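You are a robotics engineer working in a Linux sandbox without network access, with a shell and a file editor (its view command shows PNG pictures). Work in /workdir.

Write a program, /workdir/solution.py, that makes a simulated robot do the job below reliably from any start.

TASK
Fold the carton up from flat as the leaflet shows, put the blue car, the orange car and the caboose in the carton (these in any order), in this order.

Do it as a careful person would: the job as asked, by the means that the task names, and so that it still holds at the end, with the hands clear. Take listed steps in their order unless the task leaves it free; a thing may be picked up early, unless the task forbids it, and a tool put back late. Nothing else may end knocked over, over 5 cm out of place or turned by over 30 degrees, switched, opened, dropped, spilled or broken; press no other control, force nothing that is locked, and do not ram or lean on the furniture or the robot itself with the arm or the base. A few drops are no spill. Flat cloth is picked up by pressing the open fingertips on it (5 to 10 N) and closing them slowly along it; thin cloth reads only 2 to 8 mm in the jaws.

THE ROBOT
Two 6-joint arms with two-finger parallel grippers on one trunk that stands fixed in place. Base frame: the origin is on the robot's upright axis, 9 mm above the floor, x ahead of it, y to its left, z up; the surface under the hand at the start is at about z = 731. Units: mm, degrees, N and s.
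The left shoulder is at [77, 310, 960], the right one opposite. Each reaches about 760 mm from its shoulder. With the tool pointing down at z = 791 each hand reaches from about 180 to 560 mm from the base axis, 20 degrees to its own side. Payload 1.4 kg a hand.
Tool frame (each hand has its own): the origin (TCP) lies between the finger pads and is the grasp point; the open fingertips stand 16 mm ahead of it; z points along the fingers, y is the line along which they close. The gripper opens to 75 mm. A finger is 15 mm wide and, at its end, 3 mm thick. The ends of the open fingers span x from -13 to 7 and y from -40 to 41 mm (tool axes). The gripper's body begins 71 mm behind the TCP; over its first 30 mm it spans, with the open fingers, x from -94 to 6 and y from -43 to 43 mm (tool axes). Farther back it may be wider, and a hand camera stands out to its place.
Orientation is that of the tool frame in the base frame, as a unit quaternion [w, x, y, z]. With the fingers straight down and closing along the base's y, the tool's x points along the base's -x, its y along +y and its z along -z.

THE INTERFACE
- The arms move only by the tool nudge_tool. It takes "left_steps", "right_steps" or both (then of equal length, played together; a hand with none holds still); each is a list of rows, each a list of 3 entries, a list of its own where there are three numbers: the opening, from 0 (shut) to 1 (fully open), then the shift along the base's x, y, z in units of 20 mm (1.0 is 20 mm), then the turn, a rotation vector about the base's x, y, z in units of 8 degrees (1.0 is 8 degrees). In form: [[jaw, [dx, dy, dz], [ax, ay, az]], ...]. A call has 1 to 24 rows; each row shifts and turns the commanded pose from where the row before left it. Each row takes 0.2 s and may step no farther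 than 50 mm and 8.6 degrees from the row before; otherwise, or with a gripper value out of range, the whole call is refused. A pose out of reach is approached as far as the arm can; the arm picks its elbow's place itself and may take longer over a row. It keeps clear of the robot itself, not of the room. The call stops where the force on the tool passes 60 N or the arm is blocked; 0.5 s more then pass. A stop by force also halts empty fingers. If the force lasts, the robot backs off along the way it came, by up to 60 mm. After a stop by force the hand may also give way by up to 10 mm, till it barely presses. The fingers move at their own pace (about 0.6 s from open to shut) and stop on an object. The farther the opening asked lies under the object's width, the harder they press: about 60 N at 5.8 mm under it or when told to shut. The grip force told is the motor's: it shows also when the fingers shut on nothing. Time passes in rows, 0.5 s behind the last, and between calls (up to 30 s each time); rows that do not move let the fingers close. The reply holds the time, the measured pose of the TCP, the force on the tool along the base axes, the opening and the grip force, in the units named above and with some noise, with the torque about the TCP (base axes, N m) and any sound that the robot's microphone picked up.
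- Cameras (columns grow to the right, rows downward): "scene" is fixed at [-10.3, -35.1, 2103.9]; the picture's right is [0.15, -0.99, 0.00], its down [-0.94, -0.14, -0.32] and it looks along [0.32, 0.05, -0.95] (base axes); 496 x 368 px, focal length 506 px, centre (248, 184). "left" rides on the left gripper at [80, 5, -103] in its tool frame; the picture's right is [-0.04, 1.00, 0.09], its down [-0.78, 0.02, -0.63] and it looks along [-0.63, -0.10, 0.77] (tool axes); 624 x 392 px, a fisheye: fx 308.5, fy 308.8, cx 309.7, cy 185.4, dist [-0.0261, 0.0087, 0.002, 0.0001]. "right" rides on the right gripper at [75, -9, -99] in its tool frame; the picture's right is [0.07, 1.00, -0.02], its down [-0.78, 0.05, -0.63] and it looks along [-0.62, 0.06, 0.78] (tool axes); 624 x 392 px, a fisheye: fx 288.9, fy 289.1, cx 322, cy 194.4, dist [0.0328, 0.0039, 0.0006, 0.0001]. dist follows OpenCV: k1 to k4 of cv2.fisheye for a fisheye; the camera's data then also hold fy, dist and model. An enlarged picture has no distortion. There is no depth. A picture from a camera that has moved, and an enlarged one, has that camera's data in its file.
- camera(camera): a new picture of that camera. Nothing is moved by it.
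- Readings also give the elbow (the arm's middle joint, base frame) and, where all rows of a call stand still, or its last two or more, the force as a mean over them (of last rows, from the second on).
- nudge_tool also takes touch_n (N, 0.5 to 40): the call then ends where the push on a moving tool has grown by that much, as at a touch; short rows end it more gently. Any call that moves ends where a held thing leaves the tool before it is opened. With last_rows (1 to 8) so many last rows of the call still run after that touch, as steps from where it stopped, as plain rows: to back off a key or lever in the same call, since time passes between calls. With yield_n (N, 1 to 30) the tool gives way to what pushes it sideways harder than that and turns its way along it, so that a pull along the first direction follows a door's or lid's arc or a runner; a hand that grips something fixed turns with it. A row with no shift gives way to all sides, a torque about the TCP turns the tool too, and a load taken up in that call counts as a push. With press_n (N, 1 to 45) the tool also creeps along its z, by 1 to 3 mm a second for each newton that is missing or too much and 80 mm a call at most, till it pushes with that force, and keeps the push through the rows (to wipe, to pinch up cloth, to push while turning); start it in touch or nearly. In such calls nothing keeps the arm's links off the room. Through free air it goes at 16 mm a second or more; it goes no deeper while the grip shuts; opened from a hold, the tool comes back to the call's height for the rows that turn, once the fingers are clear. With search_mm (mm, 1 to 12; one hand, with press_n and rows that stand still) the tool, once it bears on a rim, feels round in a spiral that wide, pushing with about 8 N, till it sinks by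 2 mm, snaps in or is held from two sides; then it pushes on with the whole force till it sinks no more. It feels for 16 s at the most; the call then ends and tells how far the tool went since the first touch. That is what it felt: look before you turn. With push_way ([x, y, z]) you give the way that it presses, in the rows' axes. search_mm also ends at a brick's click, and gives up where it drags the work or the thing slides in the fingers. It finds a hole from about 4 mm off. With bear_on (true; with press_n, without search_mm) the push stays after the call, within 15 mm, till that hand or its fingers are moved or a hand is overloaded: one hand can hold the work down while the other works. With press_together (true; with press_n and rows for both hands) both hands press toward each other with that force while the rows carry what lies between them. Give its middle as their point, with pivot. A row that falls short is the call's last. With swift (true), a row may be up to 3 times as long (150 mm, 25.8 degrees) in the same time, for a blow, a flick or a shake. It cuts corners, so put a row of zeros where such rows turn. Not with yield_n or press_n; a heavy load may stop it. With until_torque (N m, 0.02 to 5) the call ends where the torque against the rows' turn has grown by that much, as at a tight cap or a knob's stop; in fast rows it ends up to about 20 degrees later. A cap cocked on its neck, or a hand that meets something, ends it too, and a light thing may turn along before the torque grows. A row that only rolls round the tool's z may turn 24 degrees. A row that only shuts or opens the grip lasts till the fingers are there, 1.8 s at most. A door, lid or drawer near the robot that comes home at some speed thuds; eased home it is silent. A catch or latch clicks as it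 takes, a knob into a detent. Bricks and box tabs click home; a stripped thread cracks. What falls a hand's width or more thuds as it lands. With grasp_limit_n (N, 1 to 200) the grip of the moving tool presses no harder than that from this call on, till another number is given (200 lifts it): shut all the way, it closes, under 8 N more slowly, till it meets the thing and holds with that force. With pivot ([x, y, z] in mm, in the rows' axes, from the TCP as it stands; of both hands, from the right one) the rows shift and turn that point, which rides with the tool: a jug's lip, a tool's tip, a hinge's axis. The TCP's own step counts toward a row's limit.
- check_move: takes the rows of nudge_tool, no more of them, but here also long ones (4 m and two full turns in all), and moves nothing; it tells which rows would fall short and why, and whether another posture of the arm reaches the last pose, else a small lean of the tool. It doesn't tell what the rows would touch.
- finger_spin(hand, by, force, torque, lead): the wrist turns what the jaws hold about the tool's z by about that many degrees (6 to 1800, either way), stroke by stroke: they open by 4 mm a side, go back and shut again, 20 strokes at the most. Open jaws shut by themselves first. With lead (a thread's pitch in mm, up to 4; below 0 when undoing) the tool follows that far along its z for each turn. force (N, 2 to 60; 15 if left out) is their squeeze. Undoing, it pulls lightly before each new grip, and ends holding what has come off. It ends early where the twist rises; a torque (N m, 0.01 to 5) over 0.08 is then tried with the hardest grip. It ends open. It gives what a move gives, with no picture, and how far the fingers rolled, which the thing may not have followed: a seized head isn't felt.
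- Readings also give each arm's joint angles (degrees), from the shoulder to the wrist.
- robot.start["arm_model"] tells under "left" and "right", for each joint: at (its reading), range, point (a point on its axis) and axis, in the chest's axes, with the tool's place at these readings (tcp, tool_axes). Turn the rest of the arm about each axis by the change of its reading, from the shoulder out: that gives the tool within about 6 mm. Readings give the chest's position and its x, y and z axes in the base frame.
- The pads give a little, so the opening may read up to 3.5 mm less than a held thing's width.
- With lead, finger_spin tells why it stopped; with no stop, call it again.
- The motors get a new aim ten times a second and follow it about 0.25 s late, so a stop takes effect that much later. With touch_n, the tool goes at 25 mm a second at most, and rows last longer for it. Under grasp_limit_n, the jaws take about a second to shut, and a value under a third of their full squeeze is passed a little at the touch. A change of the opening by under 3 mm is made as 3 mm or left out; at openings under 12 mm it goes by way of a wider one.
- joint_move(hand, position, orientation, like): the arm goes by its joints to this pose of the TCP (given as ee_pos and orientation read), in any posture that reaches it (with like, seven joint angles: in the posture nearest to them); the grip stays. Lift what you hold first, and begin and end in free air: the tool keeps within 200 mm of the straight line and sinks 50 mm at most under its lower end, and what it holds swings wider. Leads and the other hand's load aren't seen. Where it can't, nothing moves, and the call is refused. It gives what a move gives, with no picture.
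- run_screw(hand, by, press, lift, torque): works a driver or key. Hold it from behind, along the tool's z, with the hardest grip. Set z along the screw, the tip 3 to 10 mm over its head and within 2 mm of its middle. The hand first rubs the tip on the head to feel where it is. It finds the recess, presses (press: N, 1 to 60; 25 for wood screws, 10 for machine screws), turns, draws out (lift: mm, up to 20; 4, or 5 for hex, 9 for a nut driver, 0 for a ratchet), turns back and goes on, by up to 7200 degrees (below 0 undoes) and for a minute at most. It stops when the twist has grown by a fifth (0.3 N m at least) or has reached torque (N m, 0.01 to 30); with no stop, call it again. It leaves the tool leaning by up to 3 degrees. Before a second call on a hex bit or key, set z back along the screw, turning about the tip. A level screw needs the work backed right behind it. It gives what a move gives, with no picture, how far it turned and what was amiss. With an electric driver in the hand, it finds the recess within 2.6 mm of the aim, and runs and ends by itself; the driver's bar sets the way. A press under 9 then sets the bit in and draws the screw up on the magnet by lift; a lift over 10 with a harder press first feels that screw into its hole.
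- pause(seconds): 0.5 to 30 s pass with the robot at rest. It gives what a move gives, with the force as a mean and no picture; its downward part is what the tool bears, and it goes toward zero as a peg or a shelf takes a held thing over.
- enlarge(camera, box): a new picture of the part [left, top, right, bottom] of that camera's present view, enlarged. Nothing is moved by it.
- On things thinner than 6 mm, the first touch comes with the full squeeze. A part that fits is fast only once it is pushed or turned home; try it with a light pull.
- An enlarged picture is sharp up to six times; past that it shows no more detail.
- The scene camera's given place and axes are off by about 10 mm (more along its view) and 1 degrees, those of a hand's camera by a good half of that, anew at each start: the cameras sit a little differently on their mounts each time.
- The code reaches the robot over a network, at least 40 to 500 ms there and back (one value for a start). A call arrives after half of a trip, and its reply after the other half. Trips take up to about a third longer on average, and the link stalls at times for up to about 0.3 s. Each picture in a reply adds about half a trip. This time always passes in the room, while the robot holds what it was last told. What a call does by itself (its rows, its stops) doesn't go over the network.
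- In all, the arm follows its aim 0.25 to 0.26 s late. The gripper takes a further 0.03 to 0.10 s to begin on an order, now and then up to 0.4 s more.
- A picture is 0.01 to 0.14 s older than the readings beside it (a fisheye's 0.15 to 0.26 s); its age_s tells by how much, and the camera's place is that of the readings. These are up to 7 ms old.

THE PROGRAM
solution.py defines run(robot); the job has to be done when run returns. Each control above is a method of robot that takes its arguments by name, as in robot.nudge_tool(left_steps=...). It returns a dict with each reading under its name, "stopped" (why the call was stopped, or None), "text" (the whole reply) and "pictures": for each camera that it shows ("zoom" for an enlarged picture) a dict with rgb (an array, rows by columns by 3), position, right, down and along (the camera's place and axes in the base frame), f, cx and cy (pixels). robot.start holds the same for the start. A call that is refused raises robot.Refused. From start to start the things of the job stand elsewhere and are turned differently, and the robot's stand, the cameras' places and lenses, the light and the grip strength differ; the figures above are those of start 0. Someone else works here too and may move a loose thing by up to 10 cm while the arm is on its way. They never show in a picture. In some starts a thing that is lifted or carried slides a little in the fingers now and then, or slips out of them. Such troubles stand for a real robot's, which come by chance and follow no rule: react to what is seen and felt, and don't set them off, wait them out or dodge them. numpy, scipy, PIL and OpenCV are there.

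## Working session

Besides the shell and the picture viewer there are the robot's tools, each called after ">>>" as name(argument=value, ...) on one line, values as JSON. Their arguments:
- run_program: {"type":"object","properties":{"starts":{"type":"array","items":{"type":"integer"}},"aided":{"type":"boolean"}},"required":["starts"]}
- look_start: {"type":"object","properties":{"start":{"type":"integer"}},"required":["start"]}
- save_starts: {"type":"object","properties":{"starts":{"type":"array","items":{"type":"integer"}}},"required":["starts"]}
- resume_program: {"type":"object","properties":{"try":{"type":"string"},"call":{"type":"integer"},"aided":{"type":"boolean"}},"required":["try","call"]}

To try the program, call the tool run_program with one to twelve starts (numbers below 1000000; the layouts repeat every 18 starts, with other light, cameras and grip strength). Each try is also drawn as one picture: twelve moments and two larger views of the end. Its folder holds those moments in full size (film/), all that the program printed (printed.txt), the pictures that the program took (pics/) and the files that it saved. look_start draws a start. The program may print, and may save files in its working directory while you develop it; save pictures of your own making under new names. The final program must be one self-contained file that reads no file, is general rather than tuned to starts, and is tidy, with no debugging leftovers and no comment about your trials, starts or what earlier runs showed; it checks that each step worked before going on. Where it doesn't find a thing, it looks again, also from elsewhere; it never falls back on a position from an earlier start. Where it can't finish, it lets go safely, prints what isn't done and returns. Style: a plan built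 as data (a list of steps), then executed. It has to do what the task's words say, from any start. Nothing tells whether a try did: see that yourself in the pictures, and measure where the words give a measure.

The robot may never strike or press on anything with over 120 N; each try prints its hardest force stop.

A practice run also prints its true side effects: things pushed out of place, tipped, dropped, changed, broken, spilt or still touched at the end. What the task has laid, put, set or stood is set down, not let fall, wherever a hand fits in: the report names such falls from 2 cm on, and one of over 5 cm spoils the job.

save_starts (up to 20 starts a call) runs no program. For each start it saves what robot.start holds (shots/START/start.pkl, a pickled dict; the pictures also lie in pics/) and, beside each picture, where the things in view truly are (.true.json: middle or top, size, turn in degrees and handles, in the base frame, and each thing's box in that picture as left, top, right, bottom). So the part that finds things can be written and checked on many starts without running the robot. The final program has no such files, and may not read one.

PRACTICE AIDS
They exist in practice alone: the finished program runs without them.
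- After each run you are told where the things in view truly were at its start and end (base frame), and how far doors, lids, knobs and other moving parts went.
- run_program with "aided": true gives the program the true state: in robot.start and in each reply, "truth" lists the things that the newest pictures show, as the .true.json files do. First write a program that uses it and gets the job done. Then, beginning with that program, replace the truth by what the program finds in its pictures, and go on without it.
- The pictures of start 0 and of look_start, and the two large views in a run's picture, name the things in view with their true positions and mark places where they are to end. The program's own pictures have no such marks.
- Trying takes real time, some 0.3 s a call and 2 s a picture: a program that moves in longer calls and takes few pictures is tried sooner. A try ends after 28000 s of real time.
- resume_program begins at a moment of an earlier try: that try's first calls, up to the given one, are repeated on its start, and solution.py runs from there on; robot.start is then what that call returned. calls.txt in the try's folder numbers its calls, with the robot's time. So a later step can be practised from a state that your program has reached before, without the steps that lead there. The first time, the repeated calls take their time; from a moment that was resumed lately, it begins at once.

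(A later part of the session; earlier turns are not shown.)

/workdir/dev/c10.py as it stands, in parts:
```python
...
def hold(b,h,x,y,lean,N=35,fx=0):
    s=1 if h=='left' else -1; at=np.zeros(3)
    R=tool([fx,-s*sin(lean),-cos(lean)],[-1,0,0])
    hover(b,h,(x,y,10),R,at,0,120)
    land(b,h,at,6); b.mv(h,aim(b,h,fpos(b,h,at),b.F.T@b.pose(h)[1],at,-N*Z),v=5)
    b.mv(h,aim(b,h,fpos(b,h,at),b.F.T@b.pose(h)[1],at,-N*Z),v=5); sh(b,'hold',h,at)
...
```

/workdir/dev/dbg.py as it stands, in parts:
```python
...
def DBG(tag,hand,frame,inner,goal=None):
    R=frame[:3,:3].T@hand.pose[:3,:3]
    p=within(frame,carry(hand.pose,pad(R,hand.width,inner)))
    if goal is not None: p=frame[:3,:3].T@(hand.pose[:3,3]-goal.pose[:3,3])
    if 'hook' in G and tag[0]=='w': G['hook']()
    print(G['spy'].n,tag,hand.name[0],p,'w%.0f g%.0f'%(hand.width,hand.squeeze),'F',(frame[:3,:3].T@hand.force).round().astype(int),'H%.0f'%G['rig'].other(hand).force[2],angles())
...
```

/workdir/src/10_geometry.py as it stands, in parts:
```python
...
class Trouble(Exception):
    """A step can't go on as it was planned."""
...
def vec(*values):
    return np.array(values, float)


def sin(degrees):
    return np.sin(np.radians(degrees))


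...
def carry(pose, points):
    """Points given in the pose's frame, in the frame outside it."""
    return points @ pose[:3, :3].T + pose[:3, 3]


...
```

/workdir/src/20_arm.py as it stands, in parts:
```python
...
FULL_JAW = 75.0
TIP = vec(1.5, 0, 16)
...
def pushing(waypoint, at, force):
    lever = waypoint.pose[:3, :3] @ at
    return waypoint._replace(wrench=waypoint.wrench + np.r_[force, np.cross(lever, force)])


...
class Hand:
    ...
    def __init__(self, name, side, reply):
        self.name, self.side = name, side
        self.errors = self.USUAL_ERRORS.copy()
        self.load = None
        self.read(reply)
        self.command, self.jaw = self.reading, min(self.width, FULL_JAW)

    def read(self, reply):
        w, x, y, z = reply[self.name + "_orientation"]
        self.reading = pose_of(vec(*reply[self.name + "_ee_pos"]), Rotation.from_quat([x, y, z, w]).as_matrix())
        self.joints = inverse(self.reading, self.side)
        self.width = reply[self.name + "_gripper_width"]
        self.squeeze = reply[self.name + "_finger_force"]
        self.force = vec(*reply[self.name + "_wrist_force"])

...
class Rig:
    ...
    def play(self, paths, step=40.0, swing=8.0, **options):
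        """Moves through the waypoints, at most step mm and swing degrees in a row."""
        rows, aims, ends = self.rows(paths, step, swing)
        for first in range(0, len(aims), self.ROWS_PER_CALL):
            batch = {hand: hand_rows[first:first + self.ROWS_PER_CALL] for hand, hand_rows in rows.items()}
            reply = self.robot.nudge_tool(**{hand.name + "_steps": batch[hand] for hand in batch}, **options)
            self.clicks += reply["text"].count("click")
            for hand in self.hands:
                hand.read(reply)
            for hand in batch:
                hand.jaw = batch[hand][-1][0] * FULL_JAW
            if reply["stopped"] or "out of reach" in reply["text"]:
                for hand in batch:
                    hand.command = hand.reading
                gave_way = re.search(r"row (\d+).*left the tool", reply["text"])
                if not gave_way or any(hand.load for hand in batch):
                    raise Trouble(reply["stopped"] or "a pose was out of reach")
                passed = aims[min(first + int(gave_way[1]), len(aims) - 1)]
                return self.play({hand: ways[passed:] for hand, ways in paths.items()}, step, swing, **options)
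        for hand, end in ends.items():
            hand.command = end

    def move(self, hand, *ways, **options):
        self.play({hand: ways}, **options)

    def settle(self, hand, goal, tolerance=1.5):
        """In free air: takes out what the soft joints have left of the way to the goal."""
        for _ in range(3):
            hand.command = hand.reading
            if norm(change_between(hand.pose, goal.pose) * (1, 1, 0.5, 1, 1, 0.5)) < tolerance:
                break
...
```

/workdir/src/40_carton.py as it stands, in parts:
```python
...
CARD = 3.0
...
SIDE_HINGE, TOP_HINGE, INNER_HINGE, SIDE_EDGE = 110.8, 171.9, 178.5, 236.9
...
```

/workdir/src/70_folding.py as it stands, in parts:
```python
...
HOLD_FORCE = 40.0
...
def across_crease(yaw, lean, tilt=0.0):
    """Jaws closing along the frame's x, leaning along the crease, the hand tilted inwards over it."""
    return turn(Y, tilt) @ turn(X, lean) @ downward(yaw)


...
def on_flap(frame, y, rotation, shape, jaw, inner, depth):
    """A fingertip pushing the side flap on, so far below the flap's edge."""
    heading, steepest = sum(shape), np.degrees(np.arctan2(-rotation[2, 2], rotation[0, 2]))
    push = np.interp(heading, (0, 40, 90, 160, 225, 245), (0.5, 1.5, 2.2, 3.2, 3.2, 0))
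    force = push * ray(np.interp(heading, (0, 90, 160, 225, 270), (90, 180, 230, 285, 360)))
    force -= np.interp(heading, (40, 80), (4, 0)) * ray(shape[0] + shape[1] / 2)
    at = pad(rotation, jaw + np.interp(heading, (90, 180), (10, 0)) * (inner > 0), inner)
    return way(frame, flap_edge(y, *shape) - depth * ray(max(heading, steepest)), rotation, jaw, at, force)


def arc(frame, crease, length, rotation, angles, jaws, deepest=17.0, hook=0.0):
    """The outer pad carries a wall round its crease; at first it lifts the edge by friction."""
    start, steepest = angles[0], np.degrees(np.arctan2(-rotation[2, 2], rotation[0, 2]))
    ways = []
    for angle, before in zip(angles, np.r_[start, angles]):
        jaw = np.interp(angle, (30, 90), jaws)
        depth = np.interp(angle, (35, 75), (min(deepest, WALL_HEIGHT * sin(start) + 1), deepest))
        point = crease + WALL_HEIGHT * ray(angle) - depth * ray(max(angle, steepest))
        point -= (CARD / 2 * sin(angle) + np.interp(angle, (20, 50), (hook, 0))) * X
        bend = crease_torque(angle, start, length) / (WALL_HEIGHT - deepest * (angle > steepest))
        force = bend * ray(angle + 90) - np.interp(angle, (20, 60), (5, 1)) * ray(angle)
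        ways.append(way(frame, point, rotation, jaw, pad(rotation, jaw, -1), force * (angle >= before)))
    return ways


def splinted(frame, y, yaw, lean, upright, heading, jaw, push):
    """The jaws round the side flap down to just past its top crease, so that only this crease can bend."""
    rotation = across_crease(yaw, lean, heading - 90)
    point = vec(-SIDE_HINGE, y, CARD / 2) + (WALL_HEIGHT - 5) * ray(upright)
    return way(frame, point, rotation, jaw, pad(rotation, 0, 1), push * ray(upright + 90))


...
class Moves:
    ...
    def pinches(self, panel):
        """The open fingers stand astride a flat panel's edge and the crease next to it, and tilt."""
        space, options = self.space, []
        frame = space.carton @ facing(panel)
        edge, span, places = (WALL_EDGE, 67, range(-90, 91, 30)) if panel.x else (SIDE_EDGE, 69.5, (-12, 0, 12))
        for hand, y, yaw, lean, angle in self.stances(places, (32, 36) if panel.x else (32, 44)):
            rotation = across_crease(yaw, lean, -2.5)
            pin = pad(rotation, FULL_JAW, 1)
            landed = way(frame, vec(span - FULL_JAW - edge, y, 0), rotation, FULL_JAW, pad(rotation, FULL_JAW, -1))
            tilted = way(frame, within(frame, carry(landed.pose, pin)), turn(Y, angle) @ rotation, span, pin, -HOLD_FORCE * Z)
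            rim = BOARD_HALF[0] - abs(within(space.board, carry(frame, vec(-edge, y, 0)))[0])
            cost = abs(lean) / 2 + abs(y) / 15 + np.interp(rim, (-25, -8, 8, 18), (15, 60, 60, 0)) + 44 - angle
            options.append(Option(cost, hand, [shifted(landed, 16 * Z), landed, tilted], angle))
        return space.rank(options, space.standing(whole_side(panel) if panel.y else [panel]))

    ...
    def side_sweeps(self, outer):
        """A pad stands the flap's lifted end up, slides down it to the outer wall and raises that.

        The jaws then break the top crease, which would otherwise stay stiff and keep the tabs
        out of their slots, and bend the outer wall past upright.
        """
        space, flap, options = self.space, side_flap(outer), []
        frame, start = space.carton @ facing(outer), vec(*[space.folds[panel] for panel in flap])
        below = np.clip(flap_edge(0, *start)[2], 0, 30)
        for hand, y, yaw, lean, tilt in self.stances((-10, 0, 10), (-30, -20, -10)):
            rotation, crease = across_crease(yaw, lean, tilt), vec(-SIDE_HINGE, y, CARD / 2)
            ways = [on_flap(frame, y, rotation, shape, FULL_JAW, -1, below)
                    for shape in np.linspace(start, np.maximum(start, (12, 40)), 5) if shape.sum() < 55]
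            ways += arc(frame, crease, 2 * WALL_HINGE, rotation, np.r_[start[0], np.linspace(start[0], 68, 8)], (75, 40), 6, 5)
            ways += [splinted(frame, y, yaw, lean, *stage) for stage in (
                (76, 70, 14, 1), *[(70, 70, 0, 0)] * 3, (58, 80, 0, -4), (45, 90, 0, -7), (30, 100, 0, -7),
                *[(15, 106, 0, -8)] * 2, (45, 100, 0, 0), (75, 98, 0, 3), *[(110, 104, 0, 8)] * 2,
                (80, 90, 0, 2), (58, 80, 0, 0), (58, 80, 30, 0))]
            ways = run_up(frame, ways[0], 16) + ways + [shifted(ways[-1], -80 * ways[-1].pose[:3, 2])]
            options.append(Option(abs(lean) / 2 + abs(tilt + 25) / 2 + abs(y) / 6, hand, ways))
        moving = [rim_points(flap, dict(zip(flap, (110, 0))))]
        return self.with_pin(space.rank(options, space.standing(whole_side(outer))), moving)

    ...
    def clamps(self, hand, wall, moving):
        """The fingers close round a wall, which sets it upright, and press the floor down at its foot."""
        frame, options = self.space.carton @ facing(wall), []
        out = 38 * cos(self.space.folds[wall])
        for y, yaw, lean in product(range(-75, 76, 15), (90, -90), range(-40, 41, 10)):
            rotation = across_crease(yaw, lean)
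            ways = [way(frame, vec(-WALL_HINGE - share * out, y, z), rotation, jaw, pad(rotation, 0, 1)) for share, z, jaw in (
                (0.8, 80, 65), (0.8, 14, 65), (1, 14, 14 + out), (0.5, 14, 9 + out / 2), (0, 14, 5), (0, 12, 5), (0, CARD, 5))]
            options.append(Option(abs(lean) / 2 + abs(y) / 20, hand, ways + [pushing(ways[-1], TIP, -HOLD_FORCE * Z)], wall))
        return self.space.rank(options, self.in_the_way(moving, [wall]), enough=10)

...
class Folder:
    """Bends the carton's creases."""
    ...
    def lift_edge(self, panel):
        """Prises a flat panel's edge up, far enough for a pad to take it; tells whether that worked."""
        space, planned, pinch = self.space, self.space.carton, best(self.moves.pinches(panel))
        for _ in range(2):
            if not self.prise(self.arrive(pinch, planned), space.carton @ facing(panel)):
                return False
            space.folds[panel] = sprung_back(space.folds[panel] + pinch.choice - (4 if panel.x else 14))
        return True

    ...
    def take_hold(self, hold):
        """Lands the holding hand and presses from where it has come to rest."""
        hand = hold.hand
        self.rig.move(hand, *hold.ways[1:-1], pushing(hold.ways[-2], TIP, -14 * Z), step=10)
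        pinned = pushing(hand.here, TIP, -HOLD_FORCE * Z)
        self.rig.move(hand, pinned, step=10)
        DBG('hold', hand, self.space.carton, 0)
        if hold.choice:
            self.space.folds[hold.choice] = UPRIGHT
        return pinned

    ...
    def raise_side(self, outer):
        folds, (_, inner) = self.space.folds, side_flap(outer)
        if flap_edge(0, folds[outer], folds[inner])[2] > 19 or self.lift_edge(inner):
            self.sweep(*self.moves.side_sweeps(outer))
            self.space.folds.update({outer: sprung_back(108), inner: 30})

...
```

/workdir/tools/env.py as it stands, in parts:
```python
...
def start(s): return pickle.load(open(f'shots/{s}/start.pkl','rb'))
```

>>> resume_program(try="047_start0", call=181, aided=true)

```text
start 0: the program ran to its end; ended at 592 s after 137 calls; force stops 0; side effects: none; picture: runs/049_start0/film.png
truly, at the start (base frame, mm): carton middle [407.0, 32.0, 741.0], turned -93.0 degrees; blue car middle [557.0, -308.0, 764.0], turned -135.0 degrees; carton inside top [411.0, 32.0, 743.0], turned -93.0 degrees; orange car middle [407.0, -367.0, 762.0], turned 41.0 degrees; caboose middle [376.0, 389.0, 768.0], turned -83.0 degrees; carton right front ear middle [288.0, -106.0, 741.0], turned to -0.0 degrees (shut 90.0, open 0.0); carton right wall top middle [397.0, -143.0, 741.0], turned to 0.0 degrees (shut 90.0, open 0.0); carton right inner wall middle [395.0, -177.0, 741.0], turned to 0.0 degrees (shut 90.0, open 0.0); carton right outer wall middle [399.0, -109.0, 741.0], turned to 0.0 degrees (shut 90.0, open 0.0); carton front wall middle [295.0, 38.0, 741.0], turned to -0.0 degrees (shut 90.0, open 0.0); carton left inner wall middle [419.0, 240.0, 741.0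], turned to 0.0 degrees (shut 90.0, open 0.0); carton right back ear middle [509.0, -119.0, 741.0], turned to -0.0 degrees (shut 90.0, open 0.0); stock box kit board middle [403.0, 30.0, 735.0], turned -82.0 degrees; carton left front ear middle [305.0, 183.0, 741.0], turned to -0.0 degrees (shut 90.0, open 0.0); carton left wall top middle [417.0, 207.0, 741.0], turned to -0.0 degrees (shut 90.0, open 0.0); carton left outer wall middle [415.0, 173.0, 741.0], turned to 0.0 degrees (shut 90.0, open 0.0)
truly, at the end (base frame, mm): carton middle [437.0, 44.0, 741.0], turned -87.0 degrees; blue car middle [557.0, -308.0, 764.0], turned -135.0 degrees; carton inside top [441.0, 44.0, 743.0], turned -87.0 degrees; orange car middle [407.0, -367.0, 762.0], turned 41.0 degrees; caboose middle [376.0, 389.0, 768.0], turned -83.0 degrees; carton left inner wall middle [432.0, 163.0, 810.0], turned to 70.1 degrees (shut 90.0, open 0.0); carton left wall top middle [430.0, 191.0, 794.0], turned to 31.3 degrees (shut 90.0, open 0.0); carton left front ear middle [376.0, 154.0, 780.0], turned to 81.0 degrees (shut 90.0, open 0.0); carton left back ear middle [485.0, 161.0, 779.0], turned to 78.3 degrees (shut 90.0, open 0.0); carton left outer wall middle [431.0, 172.0, 766.0], turned to 53.8 degrees (shut 90.0, open 0.0); carton front wall middle [346.0, 39.0, 771.0], turned to 72.3 degrees (shut 90.0, open 0.0); stock box leaflet middle [716.0, 0.0, 864.0], turned -80.0 degrees; carton back wall middle [526.0, 48.0, 771.0], turned to 75.4 degrees (shut 90.0, open 0.0); stock box kit board middle [402.0, 30.0, 735.0], turned -82.0 degrees; carton right back ear middle [500.0, -78.0, 778.0], turned to 62.6 degrees (shut 90.0, open 0.0); carton right front ear middle [387.0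, -73.0, 780.0], turned to 79.4 degrees (shut 90.0, open 0.0)
truly, parts that move: carton right front ear turns from 90 (shut) to 0 (open) degrees: -0 at the start, -0 to 133.3 on the way, 79.4 at the end; carton right wall top turns from 90 (shut) to 0 (open) degrees: 0 at the start, -4.4 to 58.4 on the way, 12.1 at the end; carton right inner wall turns from 90 (shut) to 0 (open) degrees: 0 at the start, -1.6 to 61.3 on the way, 11.8 at the end; carton right outer wall turns from 90 (shut) to 0 (open) degrees: 0 at the start, -0.1 to 108.6 on the way, 22.5 at the end; carton front wall turns from 90 (shut) to 0 (open) degrees: -0 at the start, -0 to 84.2 on the way, 72.3 at the end; carton left inner wall turns from 90 (shut) to 0 (open) degrees: 0 at the start, -1 to 121.8 on the way, 70.1 at the end; carton right back ear turns from 90 (shut) to 0 (open) degrees: -0 at the start, -0 to 141.2 on the way, 62.6 at the end; carton left front ear turns from 90 (shut) to 0 (open) degrees: -0 at the start, -0 to 129.9 on the way, 81 at the end
8 liw=32 low=2 lwt=2
259 w8 l [-4.3  0.3  9.4] w75 g2 F [-6 10 11] H34 lbe=80 liw=53 low=6 lwt=10
260 w12 l [-3.6  2.9 -1.2] w75 g2 F [-1  6 -4] H35 lbe=78 liw=41 low=22 lwt=8
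261 w16 l [-0.6  2.7 -0.5] w53 g2 F [ 0  4 -4] H34 liw=28 low=64 lwt=2
262 w20 l [0.4 1.5 1.5] w19 g0 F [-1  1  0] H34 liw=26 low=61 lwt=1
263 w24 l [1.  3.1 3.3] w4 g32 F [-1  3  9] H35 liw=27 low=18 lwt=65 rfe=79
264 w28 l [ 0.  -3.6  5. ] w3 g25 F [-9 10  4] H35 lbe=138 lfe=130 liw=-1 low=108 lwt=-3
265 w32 l [-1.9  0.3  0.4] w30 g0 F [ 3  0 -3] H33 lbe=78 lfe=81 liw=11 low=53 lwt=15
266 w33 l [ 4.2 -0.3 -0.2] w30 g0 F [ 1 -1 -3] H32 
272 t511 LOOK [56, 60, 81, 78, 79, 81, 52, 53, 26, 25] 
== Panel(kind='inner', x=0, y=1)
279 hold r [-83.4 -62.3  -5.1] w5 g1 F [-2 -1 30] H-2 fw=84 low=49 rfe=83 row=49 c=(419, 30, 741, -93)
284 w6 l [ 0.2 -1.4  1.8] w14 g0 F [-2  1 -1] H31 lbe=83 lfe=88 liw=19 low=77 lwt=17
285 w11 l [ 0.3 -3.6  4.7] w45 g0 F [ 0 -1  5] H30 lbe=103 lfe=90 liw=30 low=89 lwt=29
291 hold r [ 72.1 -87.5 -14.4] w5 g5 F [ 4  3 30] H4 bw=87 fw=80 lbe=90 liw=31 low=88 lwt=30 rbe=61 rfe=80 row=10 rwt=12 c=(417, 28, 741, -92)
292 d4 l [0.  0.1 3.5] w48 g0 F [3 4 8] H29 lbe=91 lfe=93 liw=66 low=90 lwt=27 rbe=60
293 d8 l [-2.5 -5.  18.4] w38 g1 F [ 0  6 27] H30 lbe=100 lfe=92 liw=91 low=91 lwt=21
  ! 294 stopped in row 4 (left hand): the held thing left the tool; the commanded pose is now the measured one
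295 d12 l [-6.4 -4.9  9.5] w35 g9 F [ 2  2 26] H14 fw=82 lbe=90 lfe=91 liw=109 low=90 lwt=36 row=9
  ! 296 stopped in row 4 (left hand): the held thing left the tool; the commanded pose is now the measured one
297 d16 l [-3.3 -1.9 -0.5] w23 g2 F [-2  1 -1] H4 fw=84 lfe=90 liw=113 lwt=52 rbe=59 c=(417, 28, 741, -93)
298 d20 l [-1.3 -0.5 -3.4] w12 g5 F [ 5 -4 -4] H4 bw=86 liw=122 lwt=55 c=(418, 29, 742, -93)
299 d22 l [-1.  -0.5 -3.4] w11 g4 F [ 7 -2 -4] H5 liw=121 c=(418, 29, 743, -93)
301 seat l [ -1.7 107.2   3. ] w9 g11 F [-4  0 16] H4 liw=119 lwt=60 c=(418, 29, 741, -93)
304 seat l [ -0.4 108.1   0.1] w9 g9 F [ 0  0 14] H2 row=10 c=(419, 30, 741, -94)
307 seat l [  0.1 108.5   2.3] w9 g36 F [-2  1 25] H2 lwt=61 c=(420, 30, 741, -94)
310 seat l [ -3.6 110.6   1.6] w9 g30 F [-1  0 30] H2 lwt=60 c=(419, 31, 741, -94)
312 off l [  1.7 105.1  80.8] w26 g0 F [ 1  0 -3] H2 lbe=88 lfe=86 liw=71 low=74 lwt=32 rbe=60 rfe=79 c=(421, 32, 747, -95)
318 t591 LOOK [72, 75, 81, 78, 79, 63, 22, 54, 101, 24] bw=75 fw=72 lbe=78 lfe=81 liw=70 low=54 lwt=31 rbe=63 row=22 c=(437, 44, 741, -87)
```

```bash
cd /workdir; head -48 runs/049_start0/printed.txt
```

```text
== Panel(kind='outer', x=0, y=-1)
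192 close r [-241.8    3.2   -8.1] w67 g12 F [ 3  0 30] H1 bw=59 fw=56 lbe=78 lfe=81 rbe=82 rfe=80 rwt=1 c=(408, 30, 741, -93)
193 tilt r [-216.1    4.    34.1] w64 g7 F [-2 -4 36] H1 rbe=127 riw=40 rwt=9
194 rel r [-225.9    1.6   81.1] w75 g0 F [ 4 -6 -1] H-0 rbe=98 riw=15 rwt=1 c=(409, 32, 741, -92)
200 close r [-238.8    2.    -5.9] w64 g11 F [ 4 -2 30] H2 bw=60 rbe=82
201 tilt r [-212.     1.7   33.4] w57 g8 F [-3 -3 33] H1 rbe=118 riw=61 rwt=3
202 rel r [-226.    -0.1   82.7] w75 g0 F [ 0 -1 -3] H0 bw=59 rbe=96 rfe=79 riw=27 rwt=1 c=(411, 35, 741, -90)
209 hold l [ -4.4  30.6 -10.4] w0 g46 F [ 0  0 33] H-3 bw=60 lfe=80 rbe=94
214 w4 r [1.8 7.4 2.3] w75 g0 F [ 2 -1 -5] H34 rbe=82 riw=30 row=4 rwt=2
215 w8 r [-2.3  1.3  6. ] w75 g2 F [-2 -6  6] H34 bw=61 rbe=83 riw=44 row=7 rwt=7
216 w12 r [-2.3  0.4 -2.7] w75 g2 F [ 0 -4 -5] H37 rbe=82 riw=30 row=26 rwt=4
217 w16 r [-0.9  0.5 -2.1] w54 g1 F [ 1 -2 -3] H34 riw=27 row=65 rwt=1
218 w20 r [2.7 0.6 1. ] w19 g1 F [ 1 -1  2] H34 riw=25 row=63 rwt=0
219 w24 r [ 2.3 -3.9  1.9] w4 g34 F [-5 -6  8] H37 riw=34 row=18 rwt=58
220 w28 r [1.5 5.1 3.5] w3 g29 F [ -7 -11   4] H35 rbe=141 rfe=133 riw=-2 row=109 rwt=-4
221 w32 r [-0.7  0.4  0. ] w30 g0 F [ 9  4 -2] H36 bw=59 rbe=82 rfe=80 riw=10 row=53 rwt=13
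222 w33 r [ 2.   2.1 -1.6] w30 g0 F [ 0  1 -4] H36 riw=12
228 t425 LOOK [56, 59, 80, 78, 80, 82, 53, 0, 0, 25] 
== Panel(kind='outer', x=0, y=1)
235 close l [-242.    -4.8   -7.8] w68 g8 F [ 4  1 31] H0 c=(411, 36, 741, -90)
236 tilt l [-215.5   -5.3   33.8] w64 g5 F [-3  2 38] H0 lbe=127 liw=38 lwt=11
237 rel l [-226.2   -3.1   80.5] w75 g0 F [ 0  0 -4] H0 lbe=99 liw=14 lwt=1 rbe=81 c=(413, 33, 741, -92)
244 close l [-238.7   -5.1   -8.8] w66 g12 F [ 2  0 30] H1 lbe=78 c=(413, 34, 741, -92)
245 tilt l [-211.1   -4.3   31.6] w60 g8 F [-3  2 38] H0 lbe=135 liw=62 lwt=3
246 rel l [-222.2   -2.3   80.7] w75 g0 F [ 0  1 -3] H1 lbe=102 liw=27 lwt=1 row=52 c=(415, 30, 741, -93)
253 hold r [-31.6 -35.6 -10.8] w0 g21 F [-2 -1 33] H-3 bw=60 lbe=101
258 w4 l [-1.1 -7.7  1.9] w75 g1 F [ 1  1 -4] H36 lbe=78 liw=32 low=2 lwt=2
259 w8 l [-4.3  0.3  9.4] w75 g2 F [-6 10 11] H34 lbe=80 liw=53 low=6 lwt=10
260 w12 l [-3.6  2.9 -1.2] w75 g2 F [-1  6 -4] H35 lbe=78 liw=41 low=22 lwt=8
261 w16 l [-0.6  2.7 -0.5] w53 g2 F [ 0  4 -4] H34 liw=28 low=64 lwt=2
262 w20 l [0.4 1.5 1.5] w19 g0 F [-1  1  0] H34 liw=26 low=61 lwt=1
263 w24 l [1.  3.1 3.3] w4 g32 F [-1  3  9] H35 liw=27 low=18 lwt=65 rfe=79
264 w28 l [ 0.  -3.6  5. ] w3 g25 F [-9 10  4] H35 lbe=138 lfe=130 liw=-1 low=108 lwt=-3
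265 w32 l [-1.9  0.3  0.4] w30 g0 F [ 3  0 -3] H33 lbe=78 lfe=81 liw=11 low=53 lwt=15
266 w33 l [ 4.2 -0.3 -0.2] w30 g0 F [ 1 -1 -3] H32 
272 t511 LOOK [56, 60, 81, 78, 79, 81, 52, 53, 26, 25] 
== Panel(kind='inner', x=0, y=1)
279 hold r [-83.4 -62.3  -5.1] w5 g1 F [-2 -1 30] H-2 fw=84 low=49 rfe=83 row=49 c=(419, 30, 741, -93)
284 w6 l [ 0.2 -1.4  1.8] w14 g0 F [-2  1 -1] H31 lbe=83 lfe=88 liw=19 low=77 lwt=17
285 w11 l [ 0.3 -3.6  4.7] w45 g0 F [ 0 -1  5] H30 lbe=103 lfe=90 liw=30 low=89 lwt=29
291 hold r [ 72.1 -87.5 -14.4] w5 g5 F [ 4  3 30] H4 bw=87 fw=80 lbe=90 liw=31 low=88 lwt=30 rbe=61 rfe=80 row=10 rwt=12 c=(417, 28, 741, -92)
292 d4 l [0.  0.1 3.5] w48 g0 F [3 4 8] H29 lbe=91 lfe=93 liw=66 low=90 lwt=27 rbe=60
293 d8 l [-2.5 -5.  18.4] w38 g1 F [ 0  6 27] H30 lbe=100 lfe=92 liw=91 low=91 lwt=21
  ! 294 stopped in row 4 (left hand): the held thing left the tool; the commanded pose is now the measured one
295 d12 l [-6.4 -4.9  9.5] w35 g9 F [ 2  2 26] H14 fw=82 lbe=90 lfe=91 liw=109 low=90 lwt=36 row=9
  ! 296 stopped in row 4 (left hand): the held thing left the tool; the commanded pose is now the measured one
297 d16 l [-3.3 -1.9 -0.5] w23 g2 F [-2  1 -1] H4 fw=84 lfe=90 liw=113 lwt=52 rbe=59 c=(417, 28, 741, -93)
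298 d20 l [-1.3 -0.5 -3.4] w12 g5 F [ 5 -4 -4] H4 bw=86 liw=122 lwt=55 c=(418, 29, 742, -93)
```

```bash
cd /workdir && cut -c1-130 runs/046_start16/printed.txt | tail -32; grep -n "" runs/045_start16/printed.txt | cut -c1-130 | tail -22;  cut -c1-130 runs/042_start16/printed.txt | tail -40 | head -28
```

```text
  ! 229 heard: click, click
229 (0, 4, 10) r [-104.     1.8    9.5] w9 g10 F [ 1  0 17] bw=87 fw=87 lbe=71 lfe=69 rbe=90 rfe=90 riw=99 row=90 rwt=81 c=(352, 2
230 (15, 6) r [-98.4  -0.4   6.4] w15 g0 F [ 0  1 -3] bw=88 riw=98 c=(352, 21, 755, -77)
231 (15, 24) r [-97.8  -0.8  22.7] w15 g0 F [ 1 -3 -3] 
232 (0, 24) r [-103.2   -0.8   23.9] w9 g31 F [-1  3  0] riw=99 c=(352, 22, 756, -77)
233 (0, 4, 25.5) r [-105.3    3.4   12.2] w9 g31 F [ 0  0 38] 
234 (15, 6) r [-99.1  -1.8   5.8] w15 g0 F [ 2 -7 -3] riw=97 rwt=82 c=(353, 21, 755, -77)
235 (15, 24) r [-99.4  -0.1  23.7] w15 g0 F [ 1 -1 -4] 
236 (0, 24) r [-103.4   -0.9   23.6] w9 g32 F [ 0 -1  0] riw=98 c=(352, 21, 756, -76)
237 (0, 4, 37.4) r [-105.7    3.7   10.1] w9 g32 F [-1  3 48] riw=86 rwt=95
238 (16, 10) r [-99.8   0.6   7.7] w16 g0 F [-1  0 -4] rwt=93 c=(353, 21, 755, -76)
239 (30, 16) r [-85.6   0.6  14.5] w30 g0 F [-1  0 -3] 
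240 (40, 100) r [-75.    0.5 100.4] w40 g0 F [ 1 -7  0] 
1:229 (34, 0, 24) r [-79.7   3.   21.8] w34 g1 F [-3  8  3] bw=88 fw=86 lbe=71 lfe=70 rbe=90 rfe=90 riw=51 row=89 rwt=98 c=(352, 2
2:230 (34, 5, 14) r [-83.2   2.8   8.4] w34 g1 F [-1  6  4] riw=61
3:231 (30, 5, 14) r [-85.3   2.2   8.6] w31 g6 F [2 0 4] riw=65 row=90 rwt=95
4:  ! 232 stopped in row 2 (right hand): the held thing left the tool; the commanded pose is now the measured one
5:232 (24, 3, 15) r [-90.8   2.3   9.5] w24 g1 F [ 0 -1  0] fw=85 riw=86 row=89 rwt=81
6:  ! 233 stopped in row 2 (right hand): the held thing left the tool; the commanded pose is now the measured one
7:233 (18, 1, 16) r [-94.1   1.8  12.7] w19 g2 F [-2  5  0] fw=84 riw=94 rwt=76 c=(353, 21, 756, -77)
8:234 (13, 0, 16) r [-100.4    1.4   14. ] w13 g0 F [ 3 -8 -2] bw=87 lfe=69 riw=109 row=90 rwt=69 c=(352, 22, 756, -77)
9:235 (8, 0, 16) r [-102.5    1.7   13.7] w9 g10 F [ 4 -8  0] riw=110 rwt=70
10:236 (4, 0, 16) r [-103.3    1.4   14.3] w8 g54 F [ 0  2 -1] c=(352, 21, 756, -77)
11:237 (4, 0, 16) r [-103.3    1.3   14.3] w8 g53 F [2 3 0] c=(353, 21, 756, -77)
12:239 (16, 0, 16) r [-97.7   2.2  14. ] w16 g0 F [ 1 -4 -3] riw=109 rwt=69
13:240 (30, 0, 16) r [-83.3   1.3  15.7] w30 g0 F [-2  4  0] rfe=89 riw=89 row=88 c=(353, 21, 756, -76)
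14:241 (40, 0, 100) r [-75.9   1.1  96.9] w40 g0 F [-1 -2 -4] low=1 rfe=81 riw=57 row=50 rwt=50 c=(352, 21, 756, -77)
  team right (0, -90, 0, -20) 0 [  -0.  -145.3  137.1]
  team left None 6 [40. 50.  3.]
216 hold l [40.  51.8 -0.3] w0 g41 F [-3  1  8] bw=62 fw=64 lbe=71 lfe=70 rbe=74 rfe=73 riw=7 row=34 rwt=27 c=(349, 21, 755, -79)
221 w5 r [ 3.4  3.8 -1.8] w75 g0 F [-1 -1 -2] riw=6 row=24 rwt=26
222 w10 r [1.1 5.8 3. ] w65 g0 F [-1 -1  1] 
223 w15 r [ 2.  12.9  5. ] w65 g0 F [-7 -3  2] 
224 w18 r [ 3.4  1.8 -4.8] w65 g0 F [ 1  1 -3] 
  team right 11 0 [  -0.  -108.5   82.2]
  team left None 18 [-81.5  60.    3. ]
  team left None 9 [81.5 75.   3. ]
230 hold l [-79.4  66.8  -0.1] w5 g1 F [ 1 -1  9] fw=85 rfe=74 row=25 c=(353, 20, 755, -77)
235 w4 r [ 0.7  0.6 -1.4] w14 g0 F [ 2 -2 -3] rfe=80 row=37
236 w8 r [-0.5 -4.4  0.9] w14 g0 F [-7 -4  1] fw=84 rbe=100 rfe=90 riw=8 row=89 rwt=35
237 w11 r [-0.4  1.1  4.1] w44 g0 F [0 1 6] rbe=104 rfe=89 riw=12 row=87 rwt=48
238 free l [61.8 95.9 83.3] w75 g0 F [ 2 -2 -3] bw=63 fw=78 rfe=90 riw=13 c=(352, 21, 755, -77)
243 hold l [83.3 79.  -1.2] w5 g0 F [1 2 9] bw=88 rbe=89
244 w2 r [-1.2  0.1  4.3] w39 g1 F [-5 -2  6] rbe=90 rfe=94 riw=18 row=89
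245 w4 r [-1.  -0.5  4.1] w42 g1 F [ 0 -1  5] fw=81 riw=19 rwt=65
246 w6 r [-1.1 -0.7  5.4] w42 g1 F [ 0 -1  7] fw=85 rfe=93 riw=20 rwt=83
247 w8 r [-1.1 -2.   5.7] w38 g1 F [0 1 8] fw=86 rfe=90 riw=28 row=88 rwt=99
248 w10 r [-1.9  1.2  6.9] w24 g2 F [-6 -3  8] riw=54 row=89 rwt=98
249 w12 r [-2.2  5.7 10.6] w18 g49 F [ 0 -5 16] riw=65 rwt=96
250 w14 r [-2.2  5.7 10.6] w18 g48 F [ 1 -4 16] riw=66
251 w16 r [-2.3  5.6 10.6] w18 g48 F [ 0 -4 16] rwt=95
252 w18 r [-2.3  5.6 10.6] w18 g47 F [ 1 -5 17] riw=67
253 w20 r [-2.3  5.6 10.6] w18 g47 F [ 1 -4 15] riw=68 rwt=94
254 w22 r [-1.5  2.6  4.7] w30 g1 F [-1  1  4] riw=63 rwt=97
255 w24 r [ 1.5 -2.1 -2.1] w30 g0 F [ 1  1 -3] rbe=87 rfe=81 riw=38 row=61 rwt=58
```

```bash
cd /workdir
python3 - <<'EOF'
p='src/70_folding.py'; s=open(p).read()
s=s.replace('''"""A pad stands the flap's lifted end up, slides down it to the outer wall and raises that.
''','''"""A pad takes the side flap's lifted edge and raises the flap as a whole.
''')
a=s.index("            rotation, crease = across_crease(yaw, lean, tilt), vec(-SIDE_HINGE"); b=s.index("            ways += [splinted(")
s=s[:a]+'''            rotation, ways = across_crease(yaw, lean, tilt), []
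            for angle in np.r_[start[0], np.linspace(start[0], 62, 9)]:
                jaw, depth = [np.interp(angle, (25, 62), ends) for ends in ((FULL_JAW, 40), (below, 62))]
                ways.append(on_flap(frame, y, rotation, (angle, start[1]), jaw, -1, depth))
'''+s[b:]
s=s.replace("def arc(frame, crease, length, rotation, angles, jaws, deepest=17.0, hook=0.0):","def arc(frame, crease, length, rotation, angles, jaws, deepest=17.0):").replace("point -= (CARD / 2 * sin(angle) + np.interp(angle, (20, 50), (hook, 0))) * X","point -= CARD / 2 * sin(angle) * X")
s=s.replace("np.interp(heading, (40, 80), (4, 0))","np.interp(heading, (20, 60), (3, 0))")
s=s.replace("(32, 36) if panel.x else (32, 44)","(32, 36) if panel.x else (30,)")
s=s.replace("        for _ in range(2):\n            if not self.prise","        for _ in range(2 if panel.x else 1):\n            if not self.prise").replace("(4 if panel.x else 14)","(4 if panel.x else 10)").replace("[2] > 19 or self.lift_edge","[2] > 12 or self.lift_edge")
s=s.replace("*[(70, 70, 0, 0)] * 3","*[(70, 70, 0, 0)] * 5")
s=s.replace("ways + [pushing(ways[-1], TIP, -HOLD_FORCE * Z)], wall)","ways + [pushing(ways[-1], TIP, -18 * Z)], wall)")
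s=s.replace("pinned = pushing(hand.here, TIP, -HOLD_FORCE * Z)","pinned = pushing(hand.here, TIP, hold.ways[-1].wrench[:3])")
s=s.replace("        DBG('hold', hand, self.space.carton, 0)\n","        DBG('hold', hand, self.space.carton, 0, hold.ways[-1])\n")
open(p,'w').write(s)
p='src/20_arm.py'; s=open(p).read()
a=s.index('            if reply["stopped"] or'); b=s.index('    def move(')
s=s[:a]+'''            if reply["stopped"] or "out of reach" in reply["text"]:
                return self.pick_up_after(reply, paths, aims[first:], dict(options, step=step, swing=swing))
        for hand, end in ends.items():
            hand.command, hand.goal = end, paths[hand][-1]

    def pick_up_after(self, reply, paths, aims, options):
        """A stop lets both arms go slack. If it was only card slipping off a pad, the move goes on."""
        for hand in self.hands:
            hand.command = hand.reading
        slipped = re.search(r"row (\\d+).*left the tool", reply["text"])
        if not slipped or any(hand.load for hand in paths):
            for hand in self.hands:
                hand.goal = hand.here
            raise Trouble(reply["stopped"] or "a pose was out of reach")
        passed = aims[min(int(slipped[1]), len(aims) - 1)]
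        count = min(map(len, paths.values()))
        self.play({hand: paths.get(hand, [hand.goal] * count)[passed:] for hand in self.hands}, **options)

'''+s[b:]
s=s.replace("        self.command, self.jaw = self.reading, min(self.width, FULL_JAW)\n","        self.command, self.jaw = self.reading, min(self.width, FULL_JAW)\n        self.goal = self.here\n")
open(p,'w').write(s)
p='dev/t1.py'; s=open(p).read()
s='''_arrive=Folder.arrive
def arrive(self,o,planned,**k):
    P=np.linalg.inv(planned)@o.ways[1].pose; print('  ->',o.hand.name[0],'cost %.0f'%o.cost,carry(P,TIP).round(),'z',(P[:2,2]*57).round(),'x',P[:2,0].round(1))
    return _arrive(self,o,planned,**k)
Folder.arrive=arrive
'''+s
open(p,'w').write(s)
EOF
./build.sh dev/dbg.py dev/state.py dev/t1.py
```

```text
(no output)
```

>>> resume_program(try="047_start0", call=181, aided=true)

```text
start 0: the program ran to its end; ended at 592 s after 143 calls; force stops 0; side effects: none; picture: runs/050_start0/film.png
truly, at the start (base frame, mm): carton middle [407.0, 32.0, 741.0], turned -93.0 degrees; blue car middle [557.0, -308.0, 764.0], turned -135.0 degrees; carton inside top [411.0, 32.0, 743.0], turned -93.0 degrees; orange car middle [407.0, -367.0, 762.0], turned 41.0 degrees; caboose middle [376.0, 389.0, 768.0], turned -83.0 degrees; carton right front ear middle [288.0, -106.0, 741.0], turned to -0.0 degrees (shut 90.0, open 0.0); carton right wall top middle [397.0, -143.0, 741.0], turned to 0.0 degrees (shut 90.0, open 0.0); carton right inner wall middle [395.0, -177.0, 741.0], turned to 0.0 degrees (shut 90.0, open 0.0); carton right outer wall middle [399.0, -109.0, 741.0], turned to 0.0 degrees (shut 90.0, open 0.0); carton front wall middle [295.0, 38.0, 741.0], turned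 to -0.0 degrees (shut 90.0, open 0.0); carton left inner wall middle [419.0, 240.0, 741.0], turned to 0.0 degrees (shut 90.0, open 0.0); carton right back ear middle [509.0, -119.0, 741.0], turned to -0.0 degrees (shut 90.0, open 0.0); stock box kit board middle [403.0, 30.0, 735.0], turned -82.0 degrees; carton left front ear middle [305.0, 183.0, 741.0], turned to -0.0 degrees (shut 90.0, open 0.0); carton left wall top middle [417.0, 207.0, 741.0], turned to -0.0 degrees (shut 90.0, open 0.0); carton left outer wall middle [415.0, 173.0, 741.0], turned to 0.0 degrees (shut 90.0, open 0.0)
truly, at the end (base frame, mm): carton middle [408.0, 33.0, 741.0], turned -92.0 degrees; blue car middle [557.0, -307.0, 764.0], turned -135.0 degrees; carton inside top [412.0, 33.0, 743.0], turned -92.0 degrees; orange car middle [407.0, -366.0, 762.0], turned 41.0 degrees; caboose middle [375.0, 390.0, 768.0], turned -83.0 degrees; carton right inner wall middle [402.0, -126.0, 824.0], turned to 6.2 degrees (shut 90.0, open 0.0); carton left back ear middle [475.0, 145.0, 784.0], turned to 78.2 degrees (shut 90.0, open 0.0); carton right back ear middle [466.0, -82.0, 784.0], turned to 81.6 degrees (shut 90.0, open 0.0); carton right wall top middle [402.0, -118.0, 792.0], turned to 18.9 degrees (shut 90.0, open 0.0); carton left front ear middle [344.0, 149.0, 786.0], turned to 80.4 degrees (shut 90.0, open 0.0); carton right front ear middle [336.0, -79.0, 786.0], turned to 79.7 degrees (shut 90.0, open 0.0); carton right outer wall middle [403.0, -97.0, 765.0], turned to 50.9 degrees (shut 90.0, open 0.0); carton back wall middle [503.0, 29.0, 769.0], turned to 62.2 degrees (shut 90.0, open 0.0); carton left outer wall middle [413.0, 174.0, 741.0], turned to -0.0 degrees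 (shut 90.0, open 0.0); carton left wall top middle [414.0, 208.0, 741.0], turned to 0.3 degrees (shut 90.0, open 0.0); carton left inner wall middle [415.0, 241.0, 744.0], turned to 4.7 degrees (shut 90.0, open 0.0)
truly, parts that move: carton right front ear turns from 90 (shut) to 0 (open) degrees: -0 at the start, -0 to 80.4 on the way, 79.7 at the end; carton right wall top turns from 90 (shut) to 0 (open) degrees: 0 at the start, 0 to 55 on the way, 18.9 at the end; carton right inner wall turns from 90 (shut) to 0 (open) degrees: 0 at the start, 0 to 26.9 on the way, 6.2 at the end; carton right outer wall turns from 90 (shut) to 0 (open) degrees: 0 at the start, -0.1 to 74.6 on the way, 50.9 at the end; carton front wall turns from 90 (shut) to 0 (open) degrees: -0 at the start, -0 to 56.1 on the way, 56.1 at the end; carton left inner wall turns from 90 (shut) to 0 (open) degrees: 0 at the start, 0 to 18.6 on the way, 4.7 at the end; carton right back ear turns from 90 (shut) to 0 (open) degrees: -0 at the start, -0 to 89.5 on the way, 81.6 at the end; carton left front ear turns from 90 (shut) to 0 (open) degrees: -0 at the start, -0 to 80.6 on the way, 80.4 at the end
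-2.2  5.7  2.9] w70 g0 F [ 1 -1 -4] H34 riw=7 rwt=1
243 w12 r [-4.   3.6  6.9] w39 g0 F [-6 -3  1] H32 
244 w16 r [-1.9  2.9  3. ] w0 g33 F [-6 -2  1] H34 
245 w20 r [ -2.7 -11.   -0.5] w0 g33 F [-7 -4  1] H34 
246 w24 r [-1.5 -1.1 -1.3] w0 g33 F [ 1  1 -3] H36 
247 w28 r [-4.9  4.6  1.5] w0 g33 F [ 8  4 -1] H31 
248 w31 r [-0.8  0.8 -1.3] w30 g0 F [ 0  1 -4] H32 
254 t464 LOOK [56, 62, 80, 78, 80, 82, 0, 0, 0, 8] 
== Panel(kind='outer', x=0, y=-1)
  -> r cost 14 [  -0. -205.    2.] z [0. 2.] x [-1. -0.]
261 close r [-241.1    3.1   -8.1] w66 g12 F [ 1 -2 30] H-0 
262 tilt r [-226.4    4.    22.3] w64 g8 F [-3  0 38] H-0 rbe=89 riw=27 rwt=14
263 rel r [-235.6    1.8   67. ] w75 g0 F [ 0 -1 -4] H0 rbe=83 riw=7 rwt=1
  -> l cost 18 [15. 25.  3.] z [ 23. -12.] x [-0.8 -0.5]
270 hold l [-14.6   9.7 -10.3] w0 g46 F [ 5 -5 22] H-4 rbe=82
  -> r cost 4 [  10. -213.   21.] z [ 0. 28.] x [-1.  0.]
276 w4 r [-1.  -1.9  2.4] w75 g0 F [-7 -5  2] H25 riw=9
277 w8 r [-0.4 -0.8  0.2] w70 g1 F [ 0 -2 -4] H25 riw=23 row=18 rwt=12
278 w12 r [-3.3 -1.7  6.3] w40 g1 F [ 0 -3  4] H25 riw=12 row=60 rwt=4
279 w16 r [-1.7 -5.5  2.2] w3 g19 F [-2 -4  3] H25 riw=6 row=64 rwt=0
280 w20 r [-2.1 -5.8  1.7] w3 g33 F [-5 -2  2] H26 riw=13 row=42 rwt=36
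281 w24 r [-2.  -5.8 -0.5] w3 g32 F [1 0 0] H28 riw=10 row=38 rwt=55
282 w28 r [-2.3 -3.2  3.9] w3 g31 F [6 1 6] H24 bw=60 riw=2 row=75 rwt=14
283 w31 r [ 1.3  0.5 -2.9] w30 g0 F [ 1  1 -4] H26 riw=6 row=51 rwt=19
289 t527 LOOK [56, 60, 80, 78, 80, 82, 51, 0, 0, 25] 
== Panel(kind='outer', x=0, y=1)
  -> l cost 14 [ -0. 205.   2.] z [ 0. -2.] x [-1. -0.]
296 close l [-241.2   -5.1   -7.9] w69 g11 F [ 3  3 31] H-1 c=(408, 33, 741, -92)
297 tilt l [-226.3   -5.8   22.6] w66 g10 F [-3  0 35] H-2 lbe=92 liw=19 lwt=14
298 rel l [-234.3   -3.4   68.5] w75 g0 F [ 0  1 -2] H-2 lbe=80 liw=3 lwt=1
  -> r cost 19 [ 15. -50.   3.] z [23. 12.] x [-0.9  0. ]
305 hold r [-10.7  -9.1 -12.1] w0 g14 F [ 1  0 33] H-4 lbe=78
  -> l cost 4 [ 10. 216.  20.] z [  0. -28.] x [-1. -0.]
311 w4 l [-2.2  1.1  0.5] w75 g0 F [-1  6 -2] H31 lwt=-1
312 w8 l [-0.4 -5.4  2.3] w70 g0 F [ 1  1 -3] H33 liw=5 lwt=0
313 w12 l [-0.8 -6.2  7.5] w39 g0 F [-4  1  2] H32 
314 w16 l [-0.2 -3.5  3.9] w4 g0 F [-8  0  1] H32 
315 w20 l [0.6 9.5 1.4] w0 g30 F [-7  3  2] H33 
316 w24 l [ 2.  -0.7  0.8] w0 g30 F [ 4 -1 -3] H32 
317 w28 l [-1.6 -6.   1.8] w0 g30 F [ 9 -2 -1] H35 bw=62
318 w31 l [ 1.9 -1.1 -0.6] w30 g0 F [ 1 -1 -4] H36 
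324 t592 LOOK [56, 62, 80, 78, 80, 82, 51, 0, 5, 25]
```

```bash
cd /workdir; head -c -2900 runs/050_start0/printed.txt
```

```text
== Panel(kind='outer', x=0, y=-1)
  -> r cost 14 [  -0. -205.    2.] z [0. 2.] x [-1.  0.]
191 close r [-239.2    0.2   -6.8] w67 g6 F [ 1 -2 31] H-3 bw=59 fw=56 lbe=78 lfe=81 rbe=82 rfe=80 rwt=1 c=(408, 30, 741, -93)
192 tilt r [-225.8   -0.1   23.3] w65 g6 F [-3 -2 34] H-3 rbe=90 riw=19 rwt=14 c=(407, 30, 741, -93)
193 rel r [-233.1   -4.9   68.2] w75 g0 F [ 0 -2 -2] H-3 bw=60 lfe=80 rbe=83 riw=3 rwt=0 c=(408, 31, 741, -92)
  -> l cost 18 [15. 25.  3.] z [ 23. -12.] x [-0.8 -0.5]
200 hold l [-13.5   8.7  -9.9] w0 g46 F [ 6 -4 22] H-2 rbe=82
  -> r cost 4 [  10. -215.   20.] z [ 0. 28.] x [-1.  0.]
206 w4 r [-2.3 -1.9  2. ] w75 g0 F [ 1 -5  2] H24 
207 w8 r [-0.9  5.4  2.1] w70 g0 F [ 0 -1 -4] H22 
208 w12 r [-2.7  3.3  5.4] w39 g0 F [-7 -2  1] H24 
209 w16 r [-1.1  1.4  2.3] w0 g33 F [-4 -1  1] H23 
210 w20 r [ -0.7 -11.   -1.4] w0 g33 F [-7 -4  1] H24 
211 w24 r [ 1.1 -1.  -3.1] w0 g33 F [ 2  2 -3] H24 
212 w28 r [-1.5  4.6 -0.3] w0 g33 F [ 7  5 -3] H24 bw=62
213 w31 r [ 1.9 -1.  -3.2] w30 g0 F [ 2  2 -2] H24 c=(408, 32, 741, -92)
219 t401 LOOK [56, 62, 80, 78, 80, 82, 0, 0, 0, 3] 
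== Panel(kind='outer', x=0, y=-1)
  -> r cost 14 [  -0. -205.    2.] z [0. 2.] x [-1. -0.]
226 close r [-241.2    0.9   -6.3] w66 g13 F [ 0  0 29] H-4 c=(408, 31, 741, -92)
227 tilt r [-227
```

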